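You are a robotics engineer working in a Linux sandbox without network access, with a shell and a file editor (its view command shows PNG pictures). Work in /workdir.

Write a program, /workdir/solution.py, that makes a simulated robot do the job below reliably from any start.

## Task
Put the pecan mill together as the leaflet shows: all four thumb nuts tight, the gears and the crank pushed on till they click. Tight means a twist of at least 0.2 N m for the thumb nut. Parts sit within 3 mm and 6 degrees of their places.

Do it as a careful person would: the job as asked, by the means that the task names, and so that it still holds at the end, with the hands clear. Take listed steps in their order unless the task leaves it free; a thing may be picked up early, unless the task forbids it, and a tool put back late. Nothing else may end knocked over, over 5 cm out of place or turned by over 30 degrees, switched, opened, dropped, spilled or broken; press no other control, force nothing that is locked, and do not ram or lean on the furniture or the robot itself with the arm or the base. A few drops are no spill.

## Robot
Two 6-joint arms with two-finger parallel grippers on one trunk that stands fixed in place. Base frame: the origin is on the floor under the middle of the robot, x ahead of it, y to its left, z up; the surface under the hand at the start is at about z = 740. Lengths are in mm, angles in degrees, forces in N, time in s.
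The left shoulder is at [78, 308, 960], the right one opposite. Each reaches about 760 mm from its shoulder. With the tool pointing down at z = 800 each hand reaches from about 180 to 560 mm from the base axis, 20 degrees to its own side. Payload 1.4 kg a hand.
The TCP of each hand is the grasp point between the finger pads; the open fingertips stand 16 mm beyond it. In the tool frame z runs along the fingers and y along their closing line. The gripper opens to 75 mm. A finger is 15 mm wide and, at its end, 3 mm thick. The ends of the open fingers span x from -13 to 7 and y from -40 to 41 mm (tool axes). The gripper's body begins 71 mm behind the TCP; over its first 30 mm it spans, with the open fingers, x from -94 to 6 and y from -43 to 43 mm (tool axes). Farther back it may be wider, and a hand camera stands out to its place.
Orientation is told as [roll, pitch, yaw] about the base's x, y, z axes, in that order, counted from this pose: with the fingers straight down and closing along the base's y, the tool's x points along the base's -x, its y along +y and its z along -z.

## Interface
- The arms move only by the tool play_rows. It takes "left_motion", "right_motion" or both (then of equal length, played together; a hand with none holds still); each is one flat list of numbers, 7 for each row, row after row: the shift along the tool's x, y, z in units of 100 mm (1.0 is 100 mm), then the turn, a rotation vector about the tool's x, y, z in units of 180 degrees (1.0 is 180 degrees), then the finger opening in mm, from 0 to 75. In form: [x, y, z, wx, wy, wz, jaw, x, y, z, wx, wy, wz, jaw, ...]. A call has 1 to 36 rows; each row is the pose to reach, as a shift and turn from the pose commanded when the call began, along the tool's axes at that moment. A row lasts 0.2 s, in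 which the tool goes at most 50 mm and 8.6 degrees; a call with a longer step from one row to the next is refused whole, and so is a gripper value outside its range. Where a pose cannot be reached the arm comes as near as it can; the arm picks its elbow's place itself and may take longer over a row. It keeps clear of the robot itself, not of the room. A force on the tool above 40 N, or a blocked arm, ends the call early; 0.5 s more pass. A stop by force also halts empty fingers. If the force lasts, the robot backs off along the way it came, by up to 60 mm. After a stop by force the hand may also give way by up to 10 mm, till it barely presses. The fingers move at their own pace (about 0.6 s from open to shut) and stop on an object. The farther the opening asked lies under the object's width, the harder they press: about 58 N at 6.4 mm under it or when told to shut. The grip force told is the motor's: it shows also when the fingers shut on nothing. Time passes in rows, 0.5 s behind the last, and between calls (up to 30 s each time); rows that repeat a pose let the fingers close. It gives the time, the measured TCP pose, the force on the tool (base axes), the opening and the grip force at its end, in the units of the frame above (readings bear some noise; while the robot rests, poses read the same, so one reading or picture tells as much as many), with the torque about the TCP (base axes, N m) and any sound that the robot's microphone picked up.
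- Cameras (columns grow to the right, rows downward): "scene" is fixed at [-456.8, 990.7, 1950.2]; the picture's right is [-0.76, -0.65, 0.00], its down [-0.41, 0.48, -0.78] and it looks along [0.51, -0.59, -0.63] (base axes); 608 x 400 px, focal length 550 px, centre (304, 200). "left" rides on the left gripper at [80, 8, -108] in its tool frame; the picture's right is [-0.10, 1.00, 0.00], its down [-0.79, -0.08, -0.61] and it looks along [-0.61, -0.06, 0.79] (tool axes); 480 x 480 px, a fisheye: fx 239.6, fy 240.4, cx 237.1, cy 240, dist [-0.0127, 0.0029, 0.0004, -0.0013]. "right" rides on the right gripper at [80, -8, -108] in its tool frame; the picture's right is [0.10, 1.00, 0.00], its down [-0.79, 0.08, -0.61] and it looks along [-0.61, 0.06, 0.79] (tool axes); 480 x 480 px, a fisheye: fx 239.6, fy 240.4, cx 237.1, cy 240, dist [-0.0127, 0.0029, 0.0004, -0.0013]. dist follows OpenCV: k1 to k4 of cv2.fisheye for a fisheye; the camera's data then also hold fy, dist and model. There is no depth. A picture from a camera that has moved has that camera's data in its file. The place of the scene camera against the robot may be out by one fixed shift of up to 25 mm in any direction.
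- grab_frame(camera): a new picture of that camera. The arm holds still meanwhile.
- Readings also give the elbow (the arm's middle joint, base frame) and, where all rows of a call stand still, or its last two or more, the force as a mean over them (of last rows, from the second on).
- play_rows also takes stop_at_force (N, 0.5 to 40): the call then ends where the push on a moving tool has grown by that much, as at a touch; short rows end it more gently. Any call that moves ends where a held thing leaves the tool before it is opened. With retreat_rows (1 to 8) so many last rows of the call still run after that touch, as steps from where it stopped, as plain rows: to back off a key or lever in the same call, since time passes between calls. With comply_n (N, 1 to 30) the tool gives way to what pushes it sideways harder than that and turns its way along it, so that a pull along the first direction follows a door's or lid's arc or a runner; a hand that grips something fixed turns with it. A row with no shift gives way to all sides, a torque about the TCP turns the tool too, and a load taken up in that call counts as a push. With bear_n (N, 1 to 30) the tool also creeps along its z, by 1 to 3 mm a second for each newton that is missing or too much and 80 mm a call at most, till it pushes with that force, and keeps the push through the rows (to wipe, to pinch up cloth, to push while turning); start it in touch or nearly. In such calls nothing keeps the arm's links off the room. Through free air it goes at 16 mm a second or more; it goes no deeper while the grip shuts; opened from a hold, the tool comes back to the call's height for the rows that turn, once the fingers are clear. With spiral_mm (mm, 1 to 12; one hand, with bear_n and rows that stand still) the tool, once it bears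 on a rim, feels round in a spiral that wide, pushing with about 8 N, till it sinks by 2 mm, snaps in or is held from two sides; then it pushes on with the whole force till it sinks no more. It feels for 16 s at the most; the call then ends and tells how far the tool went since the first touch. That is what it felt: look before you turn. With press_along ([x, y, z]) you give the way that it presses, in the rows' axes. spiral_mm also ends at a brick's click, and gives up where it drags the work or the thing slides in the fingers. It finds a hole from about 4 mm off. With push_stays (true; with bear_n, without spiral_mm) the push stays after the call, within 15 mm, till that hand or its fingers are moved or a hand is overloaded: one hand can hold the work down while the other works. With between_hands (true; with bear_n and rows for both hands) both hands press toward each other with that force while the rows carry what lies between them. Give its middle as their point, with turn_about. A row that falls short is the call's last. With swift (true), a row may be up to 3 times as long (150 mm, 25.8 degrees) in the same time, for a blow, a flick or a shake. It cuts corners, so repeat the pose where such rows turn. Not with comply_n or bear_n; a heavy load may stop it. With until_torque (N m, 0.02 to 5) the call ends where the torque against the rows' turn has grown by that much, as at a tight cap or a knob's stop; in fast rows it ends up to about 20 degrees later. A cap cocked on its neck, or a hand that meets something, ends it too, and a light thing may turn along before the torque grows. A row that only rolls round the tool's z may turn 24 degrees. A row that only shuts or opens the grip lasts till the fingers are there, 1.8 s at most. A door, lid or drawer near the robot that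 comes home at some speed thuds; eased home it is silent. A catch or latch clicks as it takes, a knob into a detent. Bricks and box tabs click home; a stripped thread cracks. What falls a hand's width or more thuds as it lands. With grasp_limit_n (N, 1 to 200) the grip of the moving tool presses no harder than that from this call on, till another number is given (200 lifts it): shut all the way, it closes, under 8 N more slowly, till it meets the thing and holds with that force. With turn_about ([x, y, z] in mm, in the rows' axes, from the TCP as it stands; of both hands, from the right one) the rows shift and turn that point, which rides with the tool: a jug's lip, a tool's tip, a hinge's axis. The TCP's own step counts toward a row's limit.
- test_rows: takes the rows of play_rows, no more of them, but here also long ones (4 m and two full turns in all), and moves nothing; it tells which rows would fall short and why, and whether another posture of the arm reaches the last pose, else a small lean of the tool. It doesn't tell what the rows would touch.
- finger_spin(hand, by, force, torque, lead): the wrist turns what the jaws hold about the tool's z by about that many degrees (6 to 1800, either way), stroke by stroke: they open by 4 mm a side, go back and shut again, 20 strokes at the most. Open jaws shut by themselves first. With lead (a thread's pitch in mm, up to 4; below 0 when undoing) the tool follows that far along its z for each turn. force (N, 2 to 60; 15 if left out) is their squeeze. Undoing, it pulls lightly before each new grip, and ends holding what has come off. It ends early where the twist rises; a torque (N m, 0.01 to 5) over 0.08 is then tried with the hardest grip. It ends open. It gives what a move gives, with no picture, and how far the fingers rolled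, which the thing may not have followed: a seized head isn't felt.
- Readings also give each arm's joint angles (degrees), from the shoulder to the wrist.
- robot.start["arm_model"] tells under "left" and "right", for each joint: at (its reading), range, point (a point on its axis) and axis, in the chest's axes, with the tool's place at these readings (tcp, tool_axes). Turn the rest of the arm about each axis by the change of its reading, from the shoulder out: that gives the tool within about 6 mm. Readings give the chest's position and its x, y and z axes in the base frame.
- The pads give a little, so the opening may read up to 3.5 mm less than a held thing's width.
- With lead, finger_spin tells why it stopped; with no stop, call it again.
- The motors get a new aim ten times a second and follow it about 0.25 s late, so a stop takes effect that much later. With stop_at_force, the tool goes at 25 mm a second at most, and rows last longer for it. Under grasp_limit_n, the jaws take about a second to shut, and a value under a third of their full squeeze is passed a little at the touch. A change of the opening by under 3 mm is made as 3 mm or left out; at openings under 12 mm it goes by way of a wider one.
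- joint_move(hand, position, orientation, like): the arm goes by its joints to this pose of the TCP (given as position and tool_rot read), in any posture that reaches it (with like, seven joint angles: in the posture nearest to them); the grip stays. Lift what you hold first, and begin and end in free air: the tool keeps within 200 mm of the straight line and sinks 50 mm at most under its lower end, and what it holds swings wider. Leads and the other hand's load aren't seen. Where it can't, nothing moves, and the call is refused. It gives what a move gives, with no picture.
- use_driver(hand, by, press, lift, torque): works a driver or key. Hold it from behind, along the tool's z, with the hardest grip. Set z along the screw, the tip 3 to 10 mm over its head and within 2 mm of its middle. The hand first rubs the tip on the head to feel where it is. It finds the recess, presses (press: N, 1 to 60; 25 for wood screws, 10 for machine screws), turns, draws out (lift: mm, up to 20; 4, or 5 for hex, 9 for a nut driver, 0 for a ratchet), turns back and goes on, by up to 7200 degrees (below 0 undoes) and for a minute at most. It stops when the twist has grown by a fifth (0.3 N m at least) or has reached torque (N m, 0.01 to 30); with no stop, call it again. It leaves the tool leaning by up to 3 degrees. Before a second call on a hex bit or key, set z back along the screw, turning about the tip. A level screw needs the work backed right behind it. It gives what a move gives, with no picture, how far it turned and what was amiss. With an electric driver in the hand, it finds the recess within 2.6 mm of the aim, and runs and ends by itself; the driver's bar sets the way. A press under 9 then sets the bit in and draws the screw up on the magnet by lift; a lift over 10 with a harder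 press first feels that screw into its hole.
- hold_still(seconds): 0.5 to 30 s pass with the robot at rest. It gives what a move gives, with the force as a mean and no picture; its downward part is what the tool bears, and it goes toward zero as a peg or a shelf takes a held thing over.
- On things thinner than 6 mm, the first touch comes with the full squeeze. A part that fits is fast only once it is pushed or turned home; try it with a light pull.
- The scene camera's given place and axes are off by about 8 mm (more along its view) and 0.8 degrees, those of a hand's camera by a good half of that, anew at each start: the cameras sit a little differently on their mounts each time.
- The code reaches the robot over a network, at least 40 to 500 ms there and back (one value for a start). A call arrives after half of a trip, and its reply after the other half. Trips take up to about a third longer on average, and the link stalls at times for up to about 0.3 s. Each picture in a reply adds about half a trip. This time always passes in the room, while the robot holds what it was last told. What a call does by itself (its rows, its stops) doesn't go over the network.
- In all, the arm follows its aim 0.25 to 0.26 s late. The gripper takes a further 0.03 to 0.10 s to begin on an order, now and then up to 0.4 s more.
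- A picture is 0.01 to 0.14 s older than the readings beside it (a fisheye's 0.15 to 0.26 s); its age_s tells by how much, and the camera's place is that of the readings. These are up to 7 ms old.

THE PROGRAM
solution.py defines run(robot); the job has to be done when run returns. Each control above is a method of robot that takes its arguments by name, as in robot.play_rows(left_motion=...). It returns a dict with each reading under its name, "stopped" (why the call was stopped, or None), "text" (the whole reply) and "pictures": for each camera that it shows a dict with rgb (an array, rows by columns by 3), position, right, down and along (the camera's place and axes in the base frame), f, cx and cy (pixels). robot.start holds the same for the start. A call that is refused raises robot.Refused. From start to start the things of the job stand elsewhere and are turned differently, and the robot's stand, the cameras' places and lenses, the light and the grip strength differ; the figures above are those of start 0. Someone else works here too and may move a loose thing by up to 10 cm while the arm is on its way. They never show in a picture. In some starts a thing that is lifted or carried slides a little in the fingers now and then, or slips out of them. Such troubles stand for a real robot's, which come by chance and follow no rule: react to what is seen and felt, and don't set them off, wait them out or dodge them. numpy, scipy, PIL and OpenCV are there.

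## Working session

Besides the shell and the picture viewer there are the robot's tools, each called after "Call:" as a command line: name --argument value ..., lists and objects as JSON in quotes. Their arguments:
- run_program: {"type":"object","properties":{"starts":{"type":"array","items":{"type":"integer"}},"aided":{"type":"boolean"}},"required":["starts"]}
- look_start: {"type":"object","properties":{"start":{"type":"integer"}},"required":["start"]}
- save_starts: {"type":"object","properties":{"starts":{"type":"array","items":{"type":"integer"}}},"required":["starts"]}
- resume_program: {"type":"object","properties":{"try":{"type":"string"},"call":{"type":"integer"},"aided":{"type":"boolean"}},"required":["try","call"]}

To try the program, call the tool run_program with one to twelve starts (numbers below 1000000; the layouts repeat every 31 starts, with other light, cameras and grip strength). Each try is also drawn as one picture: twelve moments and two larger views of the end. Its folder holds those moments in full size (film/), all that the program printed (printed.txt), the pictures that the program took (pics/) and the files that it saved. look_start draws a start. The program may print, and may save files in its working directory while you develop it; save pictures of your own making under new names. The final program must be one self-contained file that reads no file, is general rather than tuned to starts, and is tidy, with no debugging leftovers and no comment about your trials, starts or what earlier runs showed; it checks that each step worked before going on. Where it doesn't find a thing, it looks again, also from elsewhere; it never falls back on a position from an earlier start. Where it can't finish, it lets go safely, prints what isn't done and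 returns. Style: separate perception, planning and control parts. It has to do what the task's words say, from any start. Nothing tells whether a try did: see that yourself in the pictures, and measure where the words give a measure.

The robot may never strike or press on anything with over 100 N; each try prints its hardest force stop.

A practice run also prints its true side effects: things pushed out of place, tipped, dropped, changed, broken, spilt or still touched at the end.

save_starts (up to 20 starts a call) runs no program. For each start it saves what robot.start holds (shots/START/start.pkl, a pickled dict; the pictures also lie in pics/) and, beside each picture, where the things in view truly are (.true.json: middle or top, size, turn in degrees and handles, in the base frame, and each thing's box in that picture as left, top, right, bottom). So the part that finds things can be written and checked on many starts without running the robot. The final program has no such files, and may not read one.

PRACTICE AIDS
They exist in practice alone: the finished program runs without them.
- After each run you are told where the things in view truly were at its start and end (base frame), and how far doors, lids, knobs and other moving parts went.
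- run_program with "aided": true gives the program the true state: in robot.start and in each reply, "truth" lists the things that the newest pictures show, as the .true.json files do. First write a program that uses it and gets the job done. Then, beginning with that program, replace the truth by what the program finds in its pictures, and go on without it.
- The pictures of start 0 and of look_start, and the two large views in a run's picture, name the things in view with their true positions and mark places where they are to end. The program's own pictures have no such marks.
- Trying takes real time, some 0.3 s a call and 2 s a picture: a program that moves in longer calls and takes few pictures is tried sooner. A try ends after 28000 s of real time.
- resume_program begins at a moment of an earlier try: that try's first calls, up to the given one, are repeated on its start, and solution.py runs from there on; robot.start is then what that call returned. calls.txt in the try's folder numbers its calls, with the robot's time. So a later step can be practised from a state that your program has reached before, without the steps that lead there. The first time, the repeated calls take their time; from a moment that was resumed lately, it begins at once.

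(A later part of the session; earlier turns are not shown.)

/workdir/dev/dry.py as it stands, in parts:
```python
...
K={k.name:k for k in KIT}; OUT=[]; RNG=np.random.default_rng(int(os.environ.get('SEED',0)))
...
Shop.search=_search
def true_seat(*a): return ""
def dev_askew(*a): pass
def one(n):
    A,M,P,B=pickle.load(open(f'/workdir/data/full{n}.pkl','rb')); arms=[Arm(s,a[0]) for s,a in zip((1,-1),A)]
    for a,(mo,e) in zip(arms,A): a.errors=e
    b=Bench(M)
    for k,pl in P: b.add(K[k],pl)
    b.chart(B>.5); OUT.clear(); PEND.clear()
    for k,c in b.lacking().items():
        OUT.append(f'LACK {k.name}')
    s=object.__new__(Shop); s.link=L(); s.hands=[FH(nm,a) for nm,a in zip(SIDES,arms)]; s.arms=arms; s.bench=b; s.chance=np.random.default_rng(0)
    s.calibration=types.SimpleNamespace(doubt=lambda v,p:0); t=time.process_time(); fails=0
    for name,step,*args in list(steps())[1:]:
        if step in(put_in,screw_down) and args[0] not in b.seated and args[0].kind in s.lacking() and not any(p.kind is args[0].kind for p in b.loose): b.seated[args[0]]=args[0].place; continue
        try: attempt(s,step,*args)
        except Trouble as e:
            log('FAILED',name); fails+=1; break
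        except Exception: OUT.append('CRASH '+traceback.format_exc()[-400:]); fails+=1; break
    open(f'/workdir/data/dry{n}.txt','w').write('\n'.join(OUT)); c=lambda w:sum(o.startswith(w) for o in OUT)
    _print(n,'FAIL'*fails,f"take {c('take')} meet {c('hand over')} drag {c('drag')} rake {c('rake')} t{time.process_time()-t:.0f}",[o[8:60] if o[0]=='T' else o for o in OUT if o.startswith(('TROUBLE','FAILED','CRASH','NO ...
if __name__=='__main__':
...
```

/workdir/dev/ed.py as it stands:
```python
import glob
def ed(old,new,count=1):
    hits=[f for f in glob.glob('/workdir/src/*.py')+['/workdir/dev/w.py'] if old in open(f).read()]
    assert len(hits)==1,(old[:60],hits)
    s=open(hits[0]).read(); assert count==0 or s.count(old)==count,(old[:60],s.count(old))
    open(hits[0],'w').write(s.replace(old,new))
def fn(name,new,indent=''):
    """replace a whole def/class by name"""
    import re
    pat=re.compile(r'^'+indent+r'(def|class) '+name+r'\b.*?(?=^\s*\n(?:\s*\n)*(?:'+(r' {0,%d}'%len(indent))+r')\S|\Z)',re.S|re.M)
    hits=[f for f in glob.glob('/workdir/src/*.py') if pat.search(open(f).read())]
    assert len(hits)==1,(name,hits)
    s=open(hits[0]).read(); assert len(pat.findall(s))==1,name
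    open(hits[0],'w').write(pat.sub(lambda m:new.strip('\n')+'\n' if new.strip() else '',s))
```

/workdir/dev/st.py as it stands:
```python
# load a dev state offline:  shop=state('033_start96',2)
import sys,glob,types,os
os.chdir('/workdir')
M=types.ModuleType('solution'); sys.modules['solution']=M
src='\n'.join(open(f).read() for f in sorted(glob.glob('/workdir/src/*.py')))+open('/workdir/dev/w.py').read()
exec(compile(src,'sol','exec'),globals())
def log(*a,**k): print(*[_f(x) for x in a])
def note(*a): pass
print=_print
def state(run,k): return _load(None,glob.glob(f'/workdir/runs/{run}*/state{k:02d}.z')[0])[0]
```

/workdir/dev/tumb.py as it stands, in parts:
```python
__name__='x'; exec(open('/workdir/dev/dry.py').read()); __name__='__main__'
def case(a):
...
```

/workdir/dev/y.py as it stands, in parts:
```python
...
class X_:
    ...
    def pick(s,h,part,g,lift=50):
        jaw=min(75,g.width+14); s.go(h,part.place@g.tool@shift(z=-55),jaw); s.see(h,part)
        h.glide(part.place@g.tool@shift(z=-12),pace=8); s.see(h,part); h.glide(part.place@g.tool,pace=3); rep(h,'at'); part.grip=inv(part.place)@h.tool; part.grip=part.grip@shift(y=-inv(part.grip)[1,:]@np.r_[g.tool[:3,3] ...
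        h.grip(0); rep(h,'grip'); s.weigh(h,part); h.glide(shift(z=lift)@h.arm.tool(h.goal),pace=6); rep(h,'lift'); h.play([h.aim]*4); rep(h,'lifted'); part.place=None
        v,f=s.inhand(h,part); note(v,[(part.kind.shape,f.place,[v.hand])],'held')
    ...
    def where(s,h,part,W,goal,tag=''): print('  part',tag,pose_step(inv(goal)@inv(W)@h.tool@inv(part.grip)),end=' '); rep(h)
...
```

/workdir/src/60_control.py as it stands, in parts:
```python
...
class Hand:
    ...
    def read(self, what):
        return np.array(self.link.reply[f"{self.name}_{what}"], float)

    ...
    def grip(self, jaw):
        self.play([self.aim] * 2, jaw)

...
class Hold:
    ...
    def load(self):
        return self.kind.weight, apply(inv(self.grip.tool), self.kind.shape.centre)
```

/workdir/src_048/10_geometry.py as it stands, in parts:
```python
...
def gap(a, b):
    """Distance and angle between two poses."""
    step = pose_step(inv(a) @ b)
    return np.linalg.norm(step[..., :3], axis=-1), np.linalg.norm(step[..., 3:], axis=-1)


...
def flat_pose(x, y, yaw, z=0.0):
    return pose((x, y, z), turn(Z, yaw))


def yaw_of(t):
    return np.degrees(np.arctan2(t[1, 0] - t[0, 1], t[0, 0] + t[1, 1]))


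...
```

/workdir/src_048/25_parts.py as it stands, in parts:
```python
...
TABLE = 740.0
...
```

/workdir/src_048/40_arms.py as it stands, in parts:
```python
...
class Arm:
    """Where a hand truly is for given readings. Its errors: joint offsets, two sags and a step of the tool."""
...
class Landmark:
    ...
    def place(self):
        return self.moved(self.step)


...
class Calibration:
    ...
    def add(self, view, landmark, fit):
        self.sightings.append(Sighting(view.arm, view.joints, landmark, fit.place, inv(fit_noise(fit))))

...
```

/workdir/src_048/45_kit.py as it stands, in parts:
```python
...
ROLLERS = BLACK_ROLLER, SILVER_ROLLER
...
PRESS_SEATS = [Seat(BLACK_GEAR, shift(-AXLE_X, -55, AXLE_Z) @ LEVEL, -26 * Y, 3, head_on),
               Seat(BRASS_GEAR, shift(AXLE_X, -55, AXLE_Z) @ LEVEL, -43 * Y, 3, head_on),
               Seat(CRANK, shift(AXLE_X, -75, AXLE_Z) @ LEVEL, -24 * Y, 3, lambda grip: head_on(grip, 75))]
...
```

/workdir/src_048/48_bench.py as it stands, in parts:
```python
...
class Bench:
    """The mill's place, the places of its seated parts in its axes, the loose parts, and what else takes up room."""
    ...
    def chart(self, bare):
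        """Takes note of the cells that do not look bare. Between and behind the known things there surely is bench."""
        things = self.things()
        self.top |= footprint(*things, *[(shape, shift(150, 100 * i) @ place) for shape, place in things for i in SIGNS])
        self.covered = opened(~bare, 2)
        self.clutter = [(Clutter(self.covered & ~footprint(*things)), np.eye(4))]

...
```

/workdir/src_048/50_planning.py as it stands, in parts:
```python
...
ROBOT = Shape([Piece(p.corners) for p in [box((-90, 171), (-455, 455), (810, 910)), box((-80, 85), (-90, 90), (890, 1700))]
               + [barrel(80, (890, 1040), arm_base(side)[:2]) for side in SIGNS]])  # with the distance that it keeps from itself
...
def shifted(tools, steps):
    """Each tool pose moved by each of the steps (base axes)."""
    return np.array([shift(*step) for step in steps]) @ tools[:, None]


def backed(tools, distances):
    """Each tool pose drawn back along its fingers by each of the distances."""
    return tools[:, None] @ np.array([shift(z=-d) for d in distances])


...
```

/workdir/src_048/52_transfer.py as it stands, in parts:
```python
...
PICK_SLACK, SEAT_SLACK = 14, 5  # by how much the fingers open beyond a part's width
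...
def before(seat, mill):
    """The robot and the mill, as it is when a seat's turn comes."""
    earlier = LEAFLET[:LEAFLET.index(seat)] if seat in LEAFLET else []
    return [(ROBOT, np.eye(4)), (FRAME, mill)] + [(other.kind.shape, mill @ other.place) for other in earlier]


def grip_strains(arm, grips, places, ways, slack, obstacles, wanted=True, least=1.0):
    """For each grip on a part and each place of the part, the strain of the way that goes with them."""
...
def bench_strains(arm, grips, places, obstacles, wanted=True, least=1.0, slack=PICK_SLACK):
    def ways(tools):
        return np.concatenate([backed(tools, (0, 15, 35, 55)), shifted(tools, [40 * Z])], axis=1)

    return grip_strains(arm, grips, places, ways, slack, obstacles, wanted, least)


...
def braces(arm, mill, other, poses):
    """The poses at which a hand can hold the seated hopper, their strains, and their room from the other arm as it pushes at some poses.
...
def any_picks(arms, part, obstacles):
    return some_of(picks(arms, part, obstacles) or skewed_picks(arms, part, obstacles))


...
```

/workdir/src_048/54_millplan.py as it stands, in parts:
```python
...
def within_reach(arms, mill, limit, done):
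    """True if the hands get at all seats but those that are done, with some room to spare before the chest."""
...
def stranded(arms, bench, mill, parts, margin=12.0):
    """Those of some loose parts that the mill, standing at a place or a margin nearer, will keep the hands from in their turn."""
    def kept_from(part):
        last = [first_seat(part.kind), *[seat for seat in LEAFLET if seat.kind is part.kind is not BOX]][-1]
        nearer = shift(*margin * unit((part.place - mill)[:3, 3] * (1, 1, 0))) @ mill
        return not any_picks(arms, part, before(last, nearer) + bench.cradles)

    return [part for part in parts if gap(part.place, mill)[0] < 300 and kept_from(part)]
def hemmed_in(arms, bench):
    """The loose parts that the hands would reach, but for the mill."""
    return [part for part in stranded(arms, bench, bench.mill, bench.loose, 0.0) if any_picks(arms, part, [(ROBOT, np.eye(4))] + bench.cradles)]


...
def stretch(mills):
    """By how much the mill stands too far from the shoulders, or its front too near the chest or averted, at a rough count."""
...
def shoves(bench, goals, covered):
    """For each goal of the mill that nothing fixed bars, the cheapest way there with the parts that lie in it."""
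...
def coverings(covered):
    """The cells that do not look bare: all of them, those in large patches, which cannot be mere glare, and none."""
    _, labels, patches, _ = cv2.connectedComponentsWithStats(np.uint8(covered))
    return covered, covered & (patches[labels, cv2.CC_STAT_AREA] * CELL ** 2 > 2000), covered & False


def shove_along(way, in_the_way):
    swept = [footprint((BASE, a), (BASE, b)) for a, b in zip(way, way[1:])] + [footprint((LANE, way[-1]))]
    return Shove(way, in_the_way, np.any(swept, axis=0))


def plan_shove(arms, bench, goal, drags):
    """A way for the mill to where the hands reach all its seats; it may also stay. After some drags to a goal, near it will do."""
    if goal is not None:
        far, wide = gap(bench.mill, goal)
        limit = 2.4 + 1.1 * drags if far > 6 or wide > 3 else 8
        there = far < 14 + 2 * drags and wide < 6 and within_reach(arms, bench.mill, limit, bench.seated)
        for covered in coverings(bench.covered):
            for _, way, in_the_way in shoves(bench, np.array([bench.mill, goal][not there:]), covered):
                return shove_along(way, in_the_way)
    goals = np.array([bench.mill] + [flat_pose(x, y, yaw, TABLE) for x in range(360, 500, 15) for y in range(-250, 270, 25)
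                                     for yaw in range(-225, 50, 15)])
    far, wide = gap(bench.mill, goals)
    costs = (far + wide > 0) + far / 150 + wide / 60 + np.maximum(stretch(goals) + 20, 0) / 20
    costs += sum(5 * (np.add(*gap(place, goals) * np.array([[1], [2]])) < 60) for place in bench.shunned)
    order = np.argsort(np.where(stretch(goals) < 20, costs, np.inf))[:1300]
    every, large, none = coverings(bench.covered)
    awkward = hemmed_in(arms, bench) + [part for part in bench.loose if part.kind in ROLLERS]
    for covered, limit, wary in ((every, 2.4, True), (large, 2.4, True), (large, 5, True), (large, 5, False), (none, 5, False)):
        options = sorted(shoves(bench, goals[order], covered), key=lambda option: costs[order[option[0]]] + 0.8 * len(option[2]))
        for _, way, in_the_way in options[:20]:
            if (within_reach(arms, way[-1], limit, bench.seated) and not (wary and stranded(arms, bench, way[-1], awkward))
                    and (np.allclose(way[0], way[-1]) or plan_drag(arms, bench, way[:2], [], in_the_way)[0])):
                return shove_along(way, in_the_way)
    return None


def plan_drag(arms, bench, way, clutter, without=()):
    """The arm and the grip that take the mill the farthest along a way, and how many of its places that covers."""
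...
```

```bash
cd /workdir; for r in 045_start168 047_start199 046_start186 047_start194; do echo $r; grep -h "stock\|shove\|FAILED\|TROUBLE\| rake \| drag [-1]\|search" runs/$r/log.txt | grep -v "  drag" | head -16 | cut -c1-170; done
```

```text
045_start168
  155 stock [499.2 106.0] -92 lacking [thumb nut] [[-0.7 -0.4 -0.6 2.9 1.4 3.9 0.2 1.0 2.0 0.3 -1.5 -0.0 -0.3 -0.1] [1.7 -0.2 -1.7 1.5 3.0 2.5 0.3 1.4 0.9 0.2 -1.3 0.0 -0
  235 search 0 33 [[thumb nut [611.0 36.0 740.0] 1.08] [thumb nut [617.0 92.0 740.0] 1.04]] doubtful []
  235 shove [495.0 75.0] -75 5 [black gear]
  308 drag 1 6 5 5 to [495.0 75.0] -75
  352 shove [490.0 78.0] -73 2 []
  477 TROUBLE the left arm stopped: stopped in row 4 (left hand): the held thing left the tool; the commanded pose is now the measured one @put_in>insert>go>travel>follow
  524 search 0 3 [[white bearing [459.0 416.0 747.0] 1.11]] doubtful []
  620 TROUBLE the white bearing lies a little elsewhere @put_in>fetch>take>venture>close_in
  852 TROUBLE the black roller has slid in the fingers @put_in>insert>take_aim
 1227 TROUBLE the right arm stopped: stopped in row 5 (right hand): the held thing left the tool; the commanded pose is now the measured one @put_in>insert>go>travel>foll
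 1270 search 0 3 [[hopper [604.0 -152.0 740.0] 1.35]] doubtful []
 2379 TROUBLE the thumb nut is not where it was @put_in>fetch>make_way
 2396 search 0 3 [[thumb nut [615.0 29.0 757.0] 1.07]] doubtful []
 2396 TROUBLE the thumb nut is not where it was @put_in>fetch>make_way
 2419 search 0 3 [[thumb nut [613.0 38.0 757.0] 1.09]] doubtful []
 2419 TROUBLE the thumb nut is not where it was @put_in>fetch>make_way
047_start199
  159 stock [500.4 105.8] -92 lacking [thumb nut] [[-0.8 -0.7 -0.7 3.1 1.3 3.8 0.3 1.0 1.0 0.2 -0.9 -0.0 -0.3 -0.1] [1.6 -0.1 -1.8 1.3 3.1 2.2 0.3 1.5 1.9 0.3 -1.3 -0.0 -
  219 search 0 30 [[thumb nut [618.0 91.0 740.0] 1.09]] doubtful []
  219 shove [495.0 75.0] -75 5 [black gear]
  294 drag 1 6 5 5 to [495.0 75.0] -75
  343 shove [489.0 77.0] -73 2 []
  343 shove [495.0 75.0] -75 2 []
  343 drag 1 6 2 2 to [495.0 75.0] -75
  397 shove [495.0 75.0] -75 2 []
  397 drag 1 6 2 2 to [495.0 75.0] -75
  421 shove [495.0 78.0] -75 2 []
  831 TROUBLE no good grip on the black roller is to be had @put_in>fetch
  846 shove [495.0 100.0] -105 6 [thumb nut thumb nut]
  954 drag 1 6 6 6 to [495.0 100.0] -105
  998 shove [497.0 97.0] -106 2 []
 1148 TROUBLE the silver roller is not where it was @put_in>fetch>take>venture>close_in
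 1159 search 0 3 [[silver roller [734.0 237.0 769.0] 1.13]] doubtful []
046_start186
  152 stock [509.4 -2.6] -92 lacking [catch box] [[-1.1 -0.3 -0.7 5.0 -0.5 4.2 0.2 1.2 1.3 1.2 -0.3 0.1 -0.1 -0.2] [1.9 -1.4 -0.8 1.4 2.6 -2.1 0.3 1.6 0.9 -0.6 -0.1 -0.2 
  229 search 0 33 [[catch box [336.0 107.0 740.0] 1.24]] doubtful []
  229 shove [390.0 -125.0] -150 16 [thumb nut black gear]
  334 drag -1 6 16 16 to [390.0 -125.0] -150
  351 TROUBLE the fingers have missed the mill @stand_mill>drag>grasp_mill
  355 shove [390.0 -125.0] -150 16 []
  355 drag -1 6 16 16 to [390.0 -125.0] -150
  372 TROUBLE the fingers have missed the mill @stand_mill>drag>grasp_mill
  375 shove [390.0 -125.0] -150 16 []
  375 drag -1 6 16 16 to [390.0 -125.0] -150
  392 TROUBLE the fingers have missed the mill @stand_mill>drag>grasp_mill
  396 shove [390.0 -125.0] -150 16 []
  396 drag -1 6 16 16 to [390.0 -125.0] -150
  412 TROUBLE the fingers have missed the mill @stand_mill>drag>grasp_mill
  416 shove [390.0 -125.0] -150 16 []
  416 drag -1 6 16 16 to [390.0 -125.0] -150
047_start194
  129 stock [652.4 117.4] -80 lacking [] [[-1.3 -0.5 -1.3 -0.6 -1.8 1.7 0.3 1.2 1.7 0.8 -1.3 -0.1 -0.3 -0.1] [1.4 -1.3 -0.6 -3.4 2.1 -0.2 0.2 1.2 1.5 0.1 -0.5 -0.1 -0.1 -
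  129 shove [465.0 250.0] 15 22 [catch box blue bearing brass gear black gear thumb nut]
  228 TROUBLE the brass gear is not where it was @stand_mill>move_aside>take>venture>close_in
  247 search 0 3 [[brass gear [532.0 68.0 740.0] 1.21]] doubtful []
  247 shove [465.0 250.0] 15 22 [brass gear black gear thumb nut]
  384 drag 1 18 22 22 to [465.0 250.0] 15
  487 shove [465.0 250.0] 15 3 []
  487 drag 1 6 3 3 to [465.0 250.0] 15
  520 shove [470.0 246.0] 14 2 []
  520 shove [465.0 250.0] 15 2 []
  520 drag 1 6 2 2 to [465.0 250.0] 15
  573 shove [467.0 247.0] 15 2 []
  687 TROUBLE the catch box does not slide home @slide_box_home
 1028 rake silver roller [707.0 297.0 770.0] 1 4.1 [-37.5 65.0 0.0] z [0.6 -0.6 -0.6]
 1049   rake down 0.7
 1088 search 0 3 [[silver roller [705.0 299.0 768.0] 1.27]] doubtful []
```

```bash
cd /workdir; cat > /tmp/e3.py <<'EOF'
exec(open('/workdir/dev/ed.py').read())
ed('''        return not any_picks(arms, part, before(last, nearer) + bench.cradles)
''','''        clutter = bench.clutter if any_picks(arms, part, [(ROBOT, np.eye(4))] + bench.cradles + bench.clutter) else []
        return not any_picks(arms, part, before(last, nearer) + bench.cradles + clutter)
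''')
EOF
python3 /tmp/e3.py; cat > /tmp/t2.py <<'EOF'
exec(open('/workdir/dev/st.py').read())
import multiprocessing as mp
def one(run):
    s=state(run,1); bench=s.bench; arms=s.arms; out=[]
    goals = np.array([bench.mill] + [flat_pose(x, y, yaw, TABLE) for x in range(360, 500, 15) for y in range(-250, 270, 25) for yaw in range(-225, 50, 15)])
    far, wide = gap(bench.mill, goals)
    costs = (far + wide > 0) + far / 150 + wide / 60 + np.maximum(stretch(goals) + 20, 0) / 20
    order = np.argsort(np.where(stretch(goals) < 20, costs, np.inf))[:1300]
    every, large, none = coverings(bench.covered)
    hem=hemmed_in(arms, bench)
    awkward = hem + [part for part in bench.loose if part.kind in ROLLERS]
    out.append(f'{run} mill {bench.mill[:2,3].round()} hemmed {[(p.kind.name,p.place[:2,3].round()) for p in hem]}')
    options = sorted(shoves(bench, goals[order], large), key=lambda option: costs[order[option[0]]] + 0.8 * len(option[2]))
    out.append(f'options {len(options)}')
    for k,(i,way,itw) in enumerate(options[:70]):
        t=time.time(); st=stranded(arms,bench,way[-1],awkward); t1=time.time()-t
        out.append(f'{k} {way[-1][:2,3].round()} {round(yaw_of(way[-1]))} c{costs[order[i]]+.8*len(itw):.1f} {len(itw)} st {[p.kind.name for p in st]} {t1:.1f}s '+('' if st else f'reach {within_reach(arms,way[-1],2.4,[])} {within_reach(arms,way[-1],5,[])}'))
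    print('\n'.join(out),flush=True)
with mp.Pool(2) as p: p.map(one,sys.argv[1:],1)
EOF
time OMP_NUM_THREADS=1 python3 /tmp/t2.py 047_start199 046_start183
```

```text
047_start199 mill [500. 106.] hemmed [('thumb nut', array([611.,  36.])), ('thumb nut', array([618.,  91.]))]
options 263
0 [500. 106.] -92 c2.7 1 st ['thumb nut', 'thumb nut', 'silver roller'] 0.5s 
1 [495. 225.] -105 c3.0 1 st ['black roller', 'silver roller'] 0.3s 
2 [495. 175.] -105 c3.3 2 st ['thumb nut', 'silver roller'] 0.5s 
3 [495. 200.] -105 c3.4 2 st ['black roller', 'silver roller'] 0.3s 
4 [495. 150.] -105 c3.5 2 st ['thumb nut', 'silver roller'] 0.4s 
5 [495. 100.] -90 c3.5 1 st ['thumb nut', 'thumb nut'] 0.5s 
6 [495. 125.] -90 c3.6 1 st ['thumb nut', 'thumb nut', 'silver roller'] 0.5s 
7 [495.  75.] -105 c3.6 1 st ['thumb nut', 'thumb nut'] 0.4s 
8 [495.  75.] -90 c3.6 1 st ['thumb nut', 'thumb nut'] 0.5s 
9 [495. 100.] -105 c3.7 2 st ['thumb nut'] 0.5s 
10 [495.  75.] -75 c3.8 1 st ['thumb nut'] 0.4s 
11 [495.  50.] -75 c3.9 1 st ['thumb nut'] 0.2s 
12 [495.  50.] -90 c4.0 1 st ['thumb nut', 'thumb nut'] 0.4s 
13 [495. 125.] -105 c4.1 3 st ['thumb nut', 'silver roller'] 0.4s 
14 [480. 100.] -120 c4.4 2 st ['thumb nut'] 0.4s 
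15 [480. 125.] -120 c4.4 2 st ['thumb nut'] 0.4s 
16 [480.  75.] -120 c4.6 2 st ['thumb nut'] 0.3s 
17 [495. 200.] -90 c4.9 2 st ['black roller', 'silver roller'] 0.5s 
18 [480.  50.] -120 c4.9 2 st ['thumb nut'] 0.4s 
19 [495. 225.] -90 c5.0 2 st ['black roller', 'silver roller'] 0.3s 
20 [495.  50.] -105 c5.2 2 st ['thumb nut', 'thumb nut'] 0.4s 
21 [495. 125.] -120 c5.2 2 st ['thumb nut', 'silver roller'] 0.4s 
22 [495. 250.] -90 c5.2 2 st ['black roller', 'silver roller'] 0.3s 
23 [495. -50.] -105 c5.3 2 st ['thumb nut'] 0.3s 
24 [495. 150.] -90 c5.3 3 st ['thumb nut', 'silver roller'] 0.4s 
25 [495. 150.] -120 c5.4 2 st ['thumb nut', 'silver roller'] 0.4s 
26 [435. 250.] 0 c5.4 2 st [] 0.3s reach True True
27 [480. 150.] -120 c5.4 3 st ['silver roller'] 0.4s 
28 [495. -50.] -90 c5.4 2 st ['thumb nut'] 0.3s 
29 [495. -75.] -90 c5.4 2 st [] 0.1s reach False False
30 [495. -75.] -75 c5.5 2 st [] 0.1s reach False False
31 [450. 125.] -135 c5.5 2 st [] 0.1s reach False True
32 [435. 225.] 0 c5.5 2 st [] 0.3s reach True True
33 [480. 225.] -120 c5.5 2 st ['black roller', 'silver roller'] 0.3s 
34 [495. -75.] -105 c5.5 2 st [] 0.1s reach False True
35 [450. 100.] -135 c5.6 2 st [] 0.1s reach False True
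36 [ 495. -125.] -75 c5.6 3 st [] 0.1s reach False False
37 [ 495. -100.] -90 c5.6 2 st [] 0.1s reach False False
38 [480. 175.] -120 c5.7 3 st ['silver roller'] 0.2s 
39 [480.   0.] -120 c5.8 2 st ['thumb nut'] 0.3s 
40 [480.   0.] -60 c5.8 2 st ['thumb nut'] 0.3s 
41 [435. 225.] -15 c5.9 3 st [] 0.3s reach True True
42 [495. -50.] -75 c5.9 2 st [] 0.1s reach False False
43 [435. 200.] -15 c5.9 3 st [] 0.1s reach True True
44 [ 495. -100.] -75 c5.9 3 st [] 0.1s reach False False
45 [435. 250.] -15 c5.9 3 st [] 0.3s reach True True
46 [480. 200.] -120 c6.0 3 st ['silver roller'] 0.3s 
47 [450. 250.] 0 c6.1 2 st ['silver roller'] 0.4s 
48 [435. 150.] -165 c6.1 2 st [] 0.1s reach True True
49 [450. 200.] -135 c6.1 3 st ['silver roller'] 0.2s 
50 [420. 175.] 0 c6.2 3 st [] 0.1s reach True True
51 [450. 175.] -135 c6.2 3 st ['silver roller'] 0.2s 
52 [420. 125.] -180 c6.2 2 st [] 0.1s reach True True
53 [450. 225.] 0 c6.2 2 st ['black roller', 'silver roller'] 0.4s 
54 [435. 175.] -15 c6.2 3 st [] 0.1s reach True True
55 [495. 225.] -120 c6.3 2 st ['black roller', 'silver roller'] 0.3s 
56 [435. 150.] -180 c6.3 2 st [] 0.1s reach True True
57 [450. 150.] -135 c6.3 3 st [] 0.2s reach False True
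58 [450. 225.] -45 c6.4 3 st ['silver roller'] 0.2s 
59 [480. -50.] -60 c6.5 3 st [] 0.1s reach False False
60 [480. -75.] -60 c6.5 3 st [] 0.1s reach False False
61 [435. 200.] 0 c6.5 3 st [] 0.3s reach True True
62 [ 480. -100.] -60 c6.5 3 st [] 0.1s reach False False
63 [450. 225.] -15 c6.6 3 st ['silver roller'] 0.4s 
64 [450. 200.] -45 c6.6 3 st [] 0.2s reach True True
65 [450. 200.] -15 c6.6 3 st ['silver roller'] 0.2s 
66 [450. 250.] -15 c6.6 3 st ['black roller'] 0.4s 
67 [450. 225.] -30 c6.6 3 st ['silver roller'] 0.2s 
68 [495. 225.] -75 c6.7 2 st ['black roller', 'silver roller'] 0.3s 
69 [450. 200.] -30 c6.7 3 st ['silver roller'] 0.2s 
046_start183 mill [461.   9.] hemmed []
options 608
0 [ 495. -225.] -75 c3.8 1 st [] 0.0s reach False False
1 [495. -75.] -90 c4.0 1 st [] 0.3s reach False False
2 [ 495. -100.] -90 c4.2 1 st [] 0.2s reach False False
3 [ 495. -250.] -75 c4.3 1 st [] 0.0s reach False False
4 [ 465. -150.] -60 c4.6 2 st [] 0.0s reach False True
5 [465. -25.] -60 c4.7 2 st [] 0.3s reach False False
6 [495. -50.] -90 c4.8 2 st [] 0.3s reach False False
7 [ 465. -175.] -60 c4.8 2 st [] 0.0s reach False True
8 [465. -25.] -120 c4.9 2 st [] 0.3s reach True True
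9 [ 405. -200.] -150 c5.1 2 st [] 0.0s reach True True
10 [ 420. -200.] -150 c5.1 2 st [] 0.0s reach True True
11 [ 495. -125.] -90 c5.1 2 st [] 0.2s reach False False
12 [360.   0.] -150 c5.1 2 st [] 0.3s reach False False
13 [ 495. -250.] -90 c5.1 1 st [] 0.0s reach False False
14 [ 465. -200.] -60 c5.2 2 st [] 0.0s reach False True
15 [ 420. -225.] -150 c5.2 2 st [] 0.0s reach False True
16 [ 420. -175.] -135 c5.2 2 st [] 0.0s reach True True
17 [ 405. -225.] -150 c5.2 2 st [] 0.0s reach False True
18 [360. -25.] -150 c5.2 2 st [] 0.3s reach False False
19 [ 420. -200.] -165 c5.3 2 st [] 0.0s reach True True
20 [ 495. -150.] -90 c5.3 2 st [] 0.0s reach False False
21 [ 405. -200.] -165 c5.3 2 st [] 0.0s reach True True
22 [ 420. -100.] -45 c5.3 3 st [] 0.2s reach False True
23 [420. -75.] -45 c5.3 3 st [] 0.2s reach False True
24 [ 420. -250.] -150 c5.4 2 st [] 0.0s reach False True
25 [ 420. -175.] -45 c5.4 3 st [] 0.0s reach False True
26 [ 420. -225.] -165 c5.4 2 st [] 0.0s reach True True
27 [ 405. -225.] -165 c5.5 2 st [] 0.0s reach True True
28 [ 390. -225.] -165 c5.5 2 st [] 0.0s reach True True
29 [360. -25.] -165 c5.5 3 st [] 0.3s reach False True
30 [ 465. -225.] -60 c5.5 2 st [] 0.0s reach False True
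31 [495. -50.] -105 c5.6 3 st [] 0.3s reach False False
32 [390. -75.] 135 c5.6 2 st [] 0.2s reach False False
33 [ 420. -250.] -165 c5.6 2 st [] 0.0s reach True True
34 [420. -25.] -135 c5.6 2 st [] 0.3s reach True True
35 [ 405. -250.] -165 c5.6 2 st [] 0.0s reach True True
36 [ 405. -175.] 165 c5.6 2 st [] 0.0s reach True True
37 [ 420. -200.] -180 c5.6 2 st [] 0.0s reach True True
38 [ 495. -200.] -90 c5.6 2 st [] 0.0s reach False False
39 [ 390. -250.] -165 c5.6 2 st [] 0.0s reach True True
40 [ 405. -175.] -150 c5.7 3 st [] 0.0s reach True True
41 [ 420. -225.] -180 c5.7 2 st [] 0.0s reach True True
42 [ 405. -225.] -180 c5.7 2 st [] 0.0s reach True True
43 [ 435. -225.] -165 c5.7 2 st [] 0.0s reach True True
44 [ 435. -200.] -165 c5.7 2 st [] 0.0s reach True True
45 [ 390. -225.] -180 c5.7 2 st [] 0.0s reach True True
46 [ 420. -225.] -135 c5.7 3 st [] 0.0s reach False True
47 [375. -25.] -150 c5.8 2 st [] 0.3s reach False True
48 [495. -75.] -105 c5.8 3 st [] 0.3s reach False True
49 [ 435. -250.] -165 c5.8 2 st [] 0.0s reach True True
50 [ 435. -225.] -150 c5.8 2 st [] 0.0s reach False True
51 [ 435. -250.] -150 c5.8 2 st [] 0.0s reach False True
52 [ 495. -225.] -90 c5.8 2 st [] 0.0s reach False False
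53 [ 405. -200.] 165 c5.8 2 st [] 0.0s reach True True
54 [ 420. -200.] -135 c5.8 3 st [] 0.0s reach False True
55 [ 390. -200.] 165 c5.8 2 st [] 0.0s reach True True
56 [ 435. -200.] -150 c5.8 2 st [] 0.0s reach False True
57 [ 420. -250.] -180 c5.9 2 st [] 0.0s reach True True
58 [ 405. -250.] -180 c5.9 2 st [] 0.0s reach True True
59 [ 390. -200.] -150 c5.9 3 st [] 0.0s reach True True
60 [ 405. -150.] -165 c5.9 3 st [] 0.0s reach True True
61 [ 405. -175.] 150 c5.9 2 st [] 0.0s reach True True
62 [ 420. -175.] -180 c5.9 2 st [] 0.0s reach True True
63 [ 435. -175.] -135 c5.9 2 st [] 0.0s reach True True
64 [ 420. -225.] 165 c5.9 2 st [] 0.0s reach True True
65 [ 405. -225.] 165 c6.0 2 st [] 0.0s reach True True
66 [ 450. -200.] -45 c6.0 2 st [] 0.0s reach False True
67 [ 390. -225.] 165 c6.0 2 st [] 0.0s reach True True
68 [ 420. -200.] 165 c6.0 2 st [] 0.0s reach True True
69 [390. -75.] -150 c6.0 3 st [] 0.2s reach True True
real	5m31.590s
user	7m25.972s
sys	0m6.142s
```

```bash
cd /workdir; cat > /tmp/e4.py <<'EOF'
exec(open('/workdir/dev/ed.py').read())
ed('''        for _, way, in_the_way in options[:20]:
            if (within_reach(arms, way[-1], limit, bench.seated) and not (wary and stranded(arms, bench, way[-1], awkward))
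                    and (np.allclose(way[0], way[-1]) or plan_drag(arms, bench, way[:2], [], in_the_way)[0])):
                return shove_along(way, in_the_way)
''','''        options = (option for option in options[:100] if not (wary and stranded(arms, bench, option[1][-1], awkward)))
        for _, way, in_the_way in islice(options, 20):
            if (within_reach(arms, way[-1], limit, bench.seated)
                    and (np.allclose(way[0], way[-1]) or plan_drag(arms, bench, way[:2], [], in_the_way)[0])):
                return shove_along(way, in_the_way)
''')
fn('hemmed_in','''
def hemmed_in(arms, bench, margin=0.0):
    """The loose parts that the hands would reach, but for the mill."""
    return [part for part in stranded(arms, bench, bench.mill, bench.loose, margin)
            if any_picks(arms, part, [(ROBOT, np.eye(4))] + bench.cradles)]
''')
ed("awkward = hemmed_in(arms, bench) + [","awkward = hemmed_in(arms, bench, 12.0) + [")
s=open('/workdir/dev/dry.py').read()
s=s.replace('''    A,M,P,B=pickle.load(open(f'/workdir/data/full{n}.pkl','rb')); arms=[Arm(s,a[0]) for s,a in zip((1,-1),A)]
    for a,(mo,e) in zip(arms,A): a.errors=e
    b=Bench(M)
    for k,pl in P: b.add(K[k],pl)
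    b.chart(B>.5); OUT.clear(); PEND.clear()
''','''    if n>150: s0=state(f'*start{n}',1); arms,b=s0.arms,s0.bench
    else:
        A,M,P,B=pickle.load(open(f'/workdir/data/full{n}.pkl','rb')); arms=[Arm(s,a[0]) for s,a in zip((1,-1),A)]
        for a,(mo,e) in zip(arms,A): a.errors=e
        b=Bench(M)
        for k,pl in P: b.add(K[k],pl)
        b.chart(B>.5)
    OUT.clear(); PEND.clear()
''')
s=s.replace('''def true_seat(*a)''','''_take=take
def take(shop,pick):
    if not np.isfinite(bench_strains(pick.arm,[pick.grip],pick.place[None],shop.bench.clutter,slack=pick.jaw-pick.grip.width)).all(): OUT.append('CLUT '+pick.part.kind.name)
    return _take(shop,pick)
def true_seat(*a)''').replace("'NOBRACE','LACK'","'NOBRACE','LACK','CLUT'").replace('''f"take {c''','''b.mill[:2,3].round(),round(yaw_of(b.mill)),f"take {c''')
open('/workdir/dev/dry.py','w').write(s)
EOF
python3 /tmp/e4.py; grep -n "obstacles\[1:\]\|obstacles\[0\]" src/50_planning.py; sed -n 45,70p src/50_planning.py; time OMP_NUM_THREADS=1 J=2 timeout 560 python3 dev/dry.py 199 183 168 186 194 152; for n in 199 183; do head -24 data/dry$n.txt; done
```

```text
61:        spare = clearance(arm_balls(arm.side, joints[clear, 0]), obstacles[1:], floor=0)  # the links' places are known but roughly
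            least[sets] = np.minimum(least[sets], room.min(axis=-1))
    return least


def strain(arm, ways, jaw, obstacles, least=1.0):
    """How awkward each way (a row of tool poses) is for an arm: infinite where it cannot be gone. The first obstacle is the robot."""
    joints = arm.joints(ways)
    room = leeway(joints).min(axis=-1) - np.where(np.ptp(joints, axis=-2).max(axis=-1) > 70, 99, 0)
    free = np.where(room > max(1.5 + least, 0.5), 30.0, -99.0)
    for k in range(ways.shape[1]):
        left = np.flatnonzero(free > least)
        for some in np.array_split(left, len(left) // 200 + 1) if len(left) else ():
            balls = np.concatenate([carried(ways[some, k], hand_balls(jaw)), arm_balls(arm.side, joints[some, k])], axis=1)
            free[some] = np.minimum(free[some], clearance(balls, obstacles))
    costs, clear = np.full(len(ways), np.inf), free > least
    if clear.any():
        spare = clearance(arm_balls(arm.side, joints[clear, 0]), obstacles[1:], floor=0)  # the links' places are known but roughly
        folded = np.maximum(joints[clear, 0, 2] - 148, 0)  # short levers make the force reading unsure
        costs[clear] = 8 / np.maximum(room[clear], 1) + 4 / (free[clear] - least + 1.5) + (30 - spare) ** 2 / 200 + folded / 3
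    return costs


def shifted(tools, steps):
    """Each tool pose moved by each of the steps (base axes)."""
    return np.array([shift(*step) for step in steps]) @ tools[:, None]

183  [ 401. -199.] -151 take 25 meet 0 drag 1 rake 0 t59 []
199  [434. 247.] 2 take 22 meet 4 drag 1 rake 0 t64 []
186  [ 389. -127.] -153 take 24 meet 2 drag 1 rake 0 t47 []
168  [436. 251.] 3 take 21 meet 4 drag 1 rake 0 t63 []
152  [ 407. -206.] -154 take 25 meet 0 drag 1 rake 0 t56 []
194  [461. 255.] 15 take 28 meet 4 drag 1 rake 1 t274 []
shove [435 250] 0 19 [thumb nut catch box]
take thumb nut [368 189 740] 1 cost
lay thumb nut [352 36 740]
take catch box [399 285 740] 1 cost
lay catch box [460 -120 740]
drag 1
shove [434 247] 2 2 []
take catch box [460 -120 740] -1 cost
insert catch box
take white bearing [435 544 740] 1 cost
insert white bearing
take white bearing [424 409 744] 1 cost
insert white bearing
take black roller [714 299 768] 1 cost
hand over black roller
hand over black roller
insert black roller
take silver roller [736 233 767] 1 cost
hand over silver roller
hand over silver roller
insert silver roller
take blue bearing [656 400 740] 1 cost
lay blue bearing [520 96 740]
take blue bearing [520 96 740] 1 cost
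shove [405 -200] -150 18 [thumb nut hopper]
take thumb nut [354 -168 740] -1 cost
lay thumb nut [304 36 740]
take hopper [459 -227 740] 1 cost
lay hopper [652 108 740]
drag -1
shove [401 -199] -151 2 []
take catch box [272 129 740] 1 cost
lay catch box [304 132 740]
take catch box [304 132 740] -1 cost
insert catch box
take white bearing [458 319 740] 1 cost
lay white bearing [316 144 740]
take white bearing [316 144 740] -1 cost
insert white bearing
take white bearing [274 268 745] 1 cost
lay white bearing [316 132 740]
take white bearing [316 132 740] -1 cost
insert white bearing
take black roller [476 220 766] -1 cost
insert black roller
take silver roller [477 150 768] -1 cost
insert silver roller
take blue bearing [260 413 740] 1 cost
real	6m30.634s
user	9m17.375s
sys	0m6.915s
```

```bash
cd /workdir; OMP_NUM_THREADS=1 J=2 python3 dev/dry.py 172 173 174 175 176 177 178 179 180 181 182 184 185 187 188 189 190 191 192 193 195 196 197 198 200 201 202 > /tmp/dry049.txt 2>&1; cat /tmp/dry049.txt
```

```text
Still running in the background as job /tmp/bash_jobs.1000/9fd1676e2014 (pid 7753).
```

```bash
cd /workdir; sort -n /tmp/dry049.txt | while read n rest; do echo "$n L$((n%31)) $rest | old: $(grep -h -m1 ' shove ' runs/*start$n/log.txt | cut -c7-40)"; done; diff -r src src_048
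```

```text
172 L17 [404. 151.] -169 take 18 meet 0 drag 1 rake 0 t37 [] | old: shove [405.0 150.0] -165 10 []
173 L18 [465. 204.] -121 take 21 meet 0 drag 1 rake 0 t42 [] | old: shove [465.0 200.0] -120 9 []
174 L19 [431. 200.] -14 take 23 meet 4 drag 1 rake 0 t51 [] | old: shove [435.0 200.0] -15 17 [catch 
175 L20 [464.  22.] -59 take 21 meet 4 drag 1 rake 0 t72 [] | old: shove [420.0 25.0] -135 8 [white b
176 L21 [365. 126.] -1 take 17 meet 1 drag 1 rake 0 t30 [] | old: shove [360.0 125.0] 0 3 []
177 L22 [452. 255.] 2 take 23 meet 4 drag 1 rake 2 t104 [] | old: shove [450.0 250.0] 0 7 [catch box
178 L23 [466. -28.] -124 take 20 meet 2 drag 1 rake 0 t37 ['NOBRACE'] | old: shove [420.0 50.0] -135 8 []
179 L24 [417. 178.] -17 take 20 meet 4 drag 1 rake 0 t51 [] | old: shove [420.0 175.0] -15 10 [catch 
180 L25 [464.  23.] -57 take 18 meet 4 drag 1 rake 0 t45 [] | old: shove [465.0 25.0] -60 4 []
181 L26 [415. 127.] 179 take 22 meet 3 drag 1 rake 0 t54 [] | old: shove [420.0 125.0] -180 13 [catch
182 L27 [404. 102.] -31 take 20 meet 0 drag 1 rake 0 t47 [] | old: shove [405.0 100.0] -30 11 [brass 
184 L29 [463. 182.] -121 take 21 meet 3 drag 1 rake 0 t79 [] | old: shove [465.0 175.0] -120 8 [thumb 
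185 L30 [396. 151.] -30 take 21 meet 4 drag 1 rake 0 t49 [] | old: shove [405.0 150.0] -30 14 [catch 
187 L1 [431. 181.] -4 take 29 meet 5 drag 1 rake 0 t77 [] | old: shove [435.0 -150.0] 0 22 [white b
188 L2 [360. 104.] 17 take 20 meet 0 drag 1 rake 3 t116 [] | old: shove [360.0 100.0] 15 9 []
189 L3 [434.  78.] -138 take 24 meet 3 drag 1 rake 0 t55 [] | old: shove [435.0 75.0] -135 9 [white b
190 L4 [371.  -5.] 180 take 22 meet 2 drag 1 rake 0 t47 [] | old: shove [375.0 0.0] -180 10 [white b
191 L5 [389. 147.] -179 take 20 meet 0 drag 1 rake 0 t44 [] | old: shove [390.0 150.0] -180 10 [catch
192 L6 [490. -75.] -106 take 23 meet 2 drag 1 rake 0 t51 [] | old: shove [495.0 -75.0] -105 19 [brass
193 L7 [436. 181.] 179 take 26 meet 4 drag 1 rake 0 t58 [] | old: shove [435.0 175.0] -180 7 [catch 
195 L9 [430. 157.] -18 take 24 meet 4 drag 1 rake 0 t53 [] | old: shove [435.0 150.0] -15 11 [catch 
196 L10 [410. 205.] 45 take 21 meet 3 drag 1 rake 0 t58 [] | old: shove [420.0 200.0] 45 9 [thumb nu
197 L11 [463. -23.] -119 take 20 meet 2 drag 1 rake 0 t65 ['NOBRACE'] | old: shove [465.0 -25.0] -120 9 [white 
198 L12 [419. 148.] -167 take 20 meet 3 drag 1 rake 0 t54 [] | old: shove [420.0 150.0] -165 7 [thumb 
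200 L14 [358.   3.] 1 take 21 meet 1 drag 1 rake 0 t41 [] | old: shove [360.0 0.0] 0 7 [catch box t
201 L15 [402. 184.] 4 take 22 meet 4 drag 2 rake 1 t61 [] | old: shove [405.0 175.0] 0 21 [catch bo
202 L16 [389.  54.] 169 take 20 meet 2 drag 2 rake 0 t49 [] | old: shove [390.0 50.0] 165 15 [catch b
diff -r src/54_millplan.py src_048/54_millplan.py
30,31c30
<         clutter = bench.clutter if any_picks(arms, part, [(ROBOT, np.eye(4))] + bench.cradles + bench.clutter) else []
<         return not any_picks(arms, part, before(last, nearer) + bench.cradles + clutter)
---
>         return not any_picks(arms, part, before(last, nearer) + bench.cradles)
36c35
< def hemmed_in(arms, bench, margin=0.0):
---
> def hemmed_in(arms, bench):
38,39c37
<     return [part for part in stranded(arms, bench, bench.mill, bench.loose, margin)
<             if any_picks(arms, part, [(ROBOT, np.eye(4))] + bench.cradles)]
---
>     return [part for part in stranded(arms, bench, bench.mill, bench.loose, 0.0) if any_picks(arms, part, [(ROBOT, np.eye(4))] + bench.cradles)]
136c134
<     awkward = hemmed_in(arms, bench, 12.0) + [part for part in bench.loose if part.kind in ROLLERS]
---
>     awkward = hemmed_in(arms, bench) + [part for part in bench.loose if part.kind in ROLLERS]
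139,141c137,138
<         options = (option for option in options[:100] if not (wary and stranded(arms, bench, option[1][-1], awkward)))
<         for _, way, in_the_way in islice(options, 20):
<             if (within_reach(arms, way[-1], limit, bench.seated)
---
>         for _, way, in_the_way in options[:20]:
>             if (within_reach(arms, way[-1], limit, bench.seated) and not (wary and stranded(arms, bench, way[-1], awkward))
```

```bash
cd /workdir; grep -h "braces" runs/04[5-7]*/log.txt | awk '{print $3}' | sort -n | uniq -c | head -12; grep -l "braces 0" runs/04[4-7]*/log.txt; grep -n "braces\|  press\|insert black gear\|insert brass\|insert crank" runs/047_start197/log.txt | cut -c1-150; head -8 data/dry178.txt; tail -14 data/dry178.txt; tail -14 data/dry197.txt
```

```text
      3 2
      5 3
      7 4
      2 5
     15 6
      1 7
      1 8
      4 9
      3 11
      3 12
      4 13
     10 14
585: 2610 insert black gear right z [0.9 0.4 -0.3]
596: 2652   braces 3 short -1.4 
599: 2670   press 8 True [0.3 -2.6 1.2] [-8.0 -5.2 -0.2] [-1.3 2.8 -4.1] 
600: 2672   press 12 True [1.3 -2.7 2.3] [-10.1 -6.1 -0.5] [-1.2 2.8 -3.9] 
601: 2675   press 16 True [2.5 -3.1 2.9] [-12.8 -8.2 -0.4] [-2.6 0.8 -3.7] 
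602: 2677   press 20 True [3.4 -2.8 2.8] [-15.3 -9.4 0.6] [-2.6 0.8 -3.8] heard: snap
613: 2719 insert brass gear right z [0.6 0.7 -0.4]
629: 2782   braces 14 short -0.7 
632: 2800   press 8 True [1.5 -3.0 0.9] [-7.6 -4.0 -1.7] [-0.5 4.1 -4.0] 
633: 2802   press 12 True [2.4 -3.3 1.3] [-9.4 -6.1 0.0] [-0.4 4.2 -3.9] 
634: 2806   press 16 True [4.0 -3.1 1.8] [-15.0 -9.3 2.2] [-3.0 1.0 -4.2] heard: snap
651: 2872 insert crank right z [0.4 0.9 -0.3]
662: 2909   braces 13 short 5.1 
665: 2928   press 8 True [5.1 -1.2 0.6] [-5.7 -2.2 -2.2] [-3.1 1.3 -4.2] 
666: 2930   press 12 True [7.3 -0.9 0.7] [-7.5 -1.8 -1.2] [-3.1 1.3 -4.2] 
667: 2934   press 16 True [8.5 -1.0 1.4] [-10.6 -3.9 -1.6] [-4.2 0.2 -4.5] 
668: 2936   press 20 True [10.3 -0.9 2.0] [-12.2 -5.6 -3.1] [-4.1 0.3 -4.5] heard: snap
shove [465 -25] -120 5 []
drag 1
shove [466 -28] -124 2 []
take catch box [301 208 740] 1 cost
insert catch box
take white bearing [609 323 740] 1 cost
lay white bearing [448 144 740]
take white bearing [448 144 740] -1 cost
insert thumb nut
take thumb nut [599 -94 740] -1 cost
insert thumb nut
take black gear [400 190 740] 1 cost
insert black gear
take brass gear [363 -256 740] -1 cost
insert brass gear
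NOBRACE
take crank [256 -62 751] -1 cost
insert crank
take finger guard [297 -385 740] -1 cost
insert finger guard
take hopper lid [564 -475 740] -1 cost
insert hopper lidinsert thumb nut
take black gear [430 -202 740] -1 cost
insert black gear
NOBRACE
take brass gear [360 -595 740] -1 cost
insert brass gear
take crank [302 -210 751] -1 cost
lay crank [351 -194 751]
take crank [351 -194 751] 1 cost
insert crank
take finger guard [305 -324 740] -1 cost
insert finger guard
take hopper lid [415 -294 740] -1 cost
insert hopper lid
```

```bash
cd /workdir; cat > /tmp/t3.py <<'EOF'
exec(open('/workdir/dev/st.py').read())
import multiprocessing as mp
def one(a):
    run,goal=a
    s=state(run,1); arms=s.arms; mill=flat_pose(*goal,TABLE); out=[f'{run} {goal}']
    for seat in PRESS_SEATS:
        for arm in arms:
            grips=seat.kind.grips
            steps = np.vstack([np.outer((0, 0.15, 0.3, 0.65), seat.lead * seat.out), seat.hover]) @ mill[:3, :3].T
            ways=lambda tools: np.concatenate([shifted(tools, steps), backed(tools, (20, 50))], axis=1)
            st=grip_strains(arm,grips,mill@seat.stops,ways,SEAT_SLACK,before(seat,mill),seat.serving)
            tools=(mill@seat.stops@np.array([g.tool for g in grips])[:,None])[np.isfinite(st)]
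            other=arms[1-arms.index(arm)]
            b=braces(other,mill,arm,tools); room=b[2].max(axis=0,initial=-30)
            b2=braces(Arm(-arm.side,arm.mount),mill,arm,tools); room2=b2[2].max(axis=0,initial=-30)
            out.append(f'  {seat.kind.name} arm {arm.side} poses {len(tools)} hopper grips {len(b[0])} {len(b2[0])} room pct {np.percentile(room,[0,25,50,75,100]).round() if len(tools) else ""} {np.percentile(room2,[0,25,50,75,100]).round() if len(tools) else ""}')
    print('\n'.join(out),flush=True)
with mp.Pool(2) as p: p.map(one,[('045_start178',(466,-28,-124)),('047_start197',(463,-23,-119)),('045_start175',(464,22,-59)),('047_start199',(435,250,0)),('046_start183',(405,-200,-150)),('047_start192',(490,-75,-106))],1)
EOF
time OMP_NUM_THREADS=1 python3 /tmp/t3.py
```

```text
047_start197 (463, -23, -119)
  black gear arm 1 poses 15 hopper grips 14 14 room pct [ 57.  84.  91. 101. 125.] [ 70.  88.  93. 103. 126.]
  black gear arm -1 poses 3 hopper grips 15 15 room pct [-24. -24. -23. -23. -22.] [-23. -23. -22. -22. -22.]
  brass gear arm 1 poses 12 hopper grips 14 14 room pct [43. 71. 78. 84. 91.] [56. 74. 84. 88. 92.]
  brass gear arm -1 poses 1 hopper grips 15 15 room pct [-23. -23. -23. -23. -23.] [-23. -23. -23. -23. -23.]
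  crank arm 1 poses 314 hopper grips 14 14 room pct [-30.  27.  69.  96. 122.] [-27.  40.  78.  98. 124.]
  crank arm -1 poses 141 hopper grips 15 15 room pct [-26. -11.   9.  37.  70.] [-30. -12.   8.  36.  70.]
045_start178 (466, -28, -124)
  black gear arm 1 poses 18 hopper grips 16 15 room pct [ 70.  90. 101. 114. 145.] [ 70.  89. 100. 113. 144.]
  black gear arm -1 poses 8 hopper grips 12 13 room pct [-30. -20. -16.  -8.  -2.] [-30. -20. -15.  -9.  -2.]
  brass gear arm 1 poses 15 hopper grips 16 15 room pct [ 59.  83.  88.  94. 107.] [ 60.  82.  87.  93. 106.]
  brass gear arm -1 poses 1 hopper grips 12 13 room pct [-21. -21. -21. -21. -21.] [-21. -21. -21. -21. -21.]
  crank arm 1 poses 320 hopper grips 16 15 room pct [-23.  44.  85. 102. 127.] [-23.  44.  84. 102. 126.]
  crank arm -1 poses 212 hopper grips 12 13 room pct [-30. -17.  -6.  28.  66.] [-30. -18.  -6.  28.  66.]
045_start175 (464, 22, -59)
  black gear arm 1 poses 2 hopper grips 12 15 room pct [-16. -10.  -5.  -0.   5.] [-7. -1.  4.  9. 15.]
  black gear arm -1 poses 11 hopper grips 14 15 room pct [56. 60. 70. 76. 82.] [52. 59. 68. 73. 79.]
  brass gear arm 1 poses 1 hopper grips 12 15 room pct [-30. -30. -30. -30. -30.] [-30. -30. -30. -30. -30.]
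  brass gear arm -1 poses 9 hopper grips 14 15 room pct [ 57.  66.  79.  90. 122.] [ 55.  65.  77.  89. 121.]
  crank arm 1 poses 196 hopper grips 12 15 room pct [-30. -30. -12.   9.  37.] [-30. -27. -14.  11.  40.]
  crank arm -1 poses 326 hopper grips 14 15 room pct [ 17.  52.  78. 111. 148.] [ 17.  52.  78. 111. 147.]
047_start199 (435, 250, 0)
  black gear arm 1 poses 0 hopper grips 0 0 room pct  
  black gear arm -1 poses 115 hopper grips 21 20 room pct [ 53.  90. 114. 136. 151.] [ 52.  91. 114. 137. 152.]
  brass gear arm 1 poses 0 hopper grips 0 0 room pct  
  brass gear arm -1 poses 132 hopper grips 21 20 room pct [ 49.  97. 115. 137. 157.] [ 49.  97. 117. 138. 158.]
  crank arm 1 poses 149 hopper grips 0 0 room pct [-30. -30. -30. -30. -30.] [-30. -30. -30. -30. -30.]
  crank arm -1 poses 1105 hopper grips 21 20 room pct [ -0.  93. 120. 142. 168.] [  0.  93. 121. 144. 168.]
046_start183 (405, -200, -150)
  black gear arm 1 poses 36 hopper grips 22 21 room pct [ 90. 112. 130. 144. 171.] [ 89. 112. 129. 144. 171.]
  black gear arm -1 poses 10 hopper grips 2 2 room pct [-30. -30. -30. -30. -19.] [-30. -30. -30. -30. -19.]
  brass gear arm 1 poses 23 hopper grips 22 21 room pct [ 90. 108. 111. 129. 141.] [ 88. 108. 110. 129. 141.]
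  brass gear arm -1 poses 2 hopper grips 2 2 room pct [-30. -30. -30. -30. -30.] [-30. -30. -30. -30. -30.]
  crank arm 1 poses 354 hopper grips 22 21 room pct [ 17.  95. 123. 136. 157.] [ 14.  95. 122. 135. 157.]
  crank arm -1 poses 176 hopper grips 2 2 room pct [-30. -30. -30. -17.  12.] [-30. -30. -30. -10.  15.]
047_start192 (490, -75, -106)
  black gear arm 1 poses 15 hopper grips 13 13 room pct [ 53.  85.  93. 103. 124.] [ 54.  86.  94. 103. 124.]
  black gear arm -1 poses 20 hopper grips 7 7 room pct [ 3. 24. 54. 90. 97.] [-1. 20. 51. 89. 96.]
  brass gear arm 1 poses 11 hopper grips 13 13 room pct [46. 72. 77. 82. 90.] [48. 72. 77. 83. 91.]
  brass gear arm -1 poses 18 hopper grips 7 7 room pct [ 11.  41.  89. 122. 132.] [ 11.  40.  86. 122. 132.]
  crank arm 1 poses 272 hopper grips 13 13 room pct [-30.  33.  75.  95. 135.] [-30.  36.  77.  95. 135.]
  crank arm -1 poses 417 hopper grips 7 7 room pct [ 24.  59. 103. 132. 186.] [ 24.  59. 103. 131. 185.]
real	0m8.418s
user	0m11.515s
sys	0m0.699s
```

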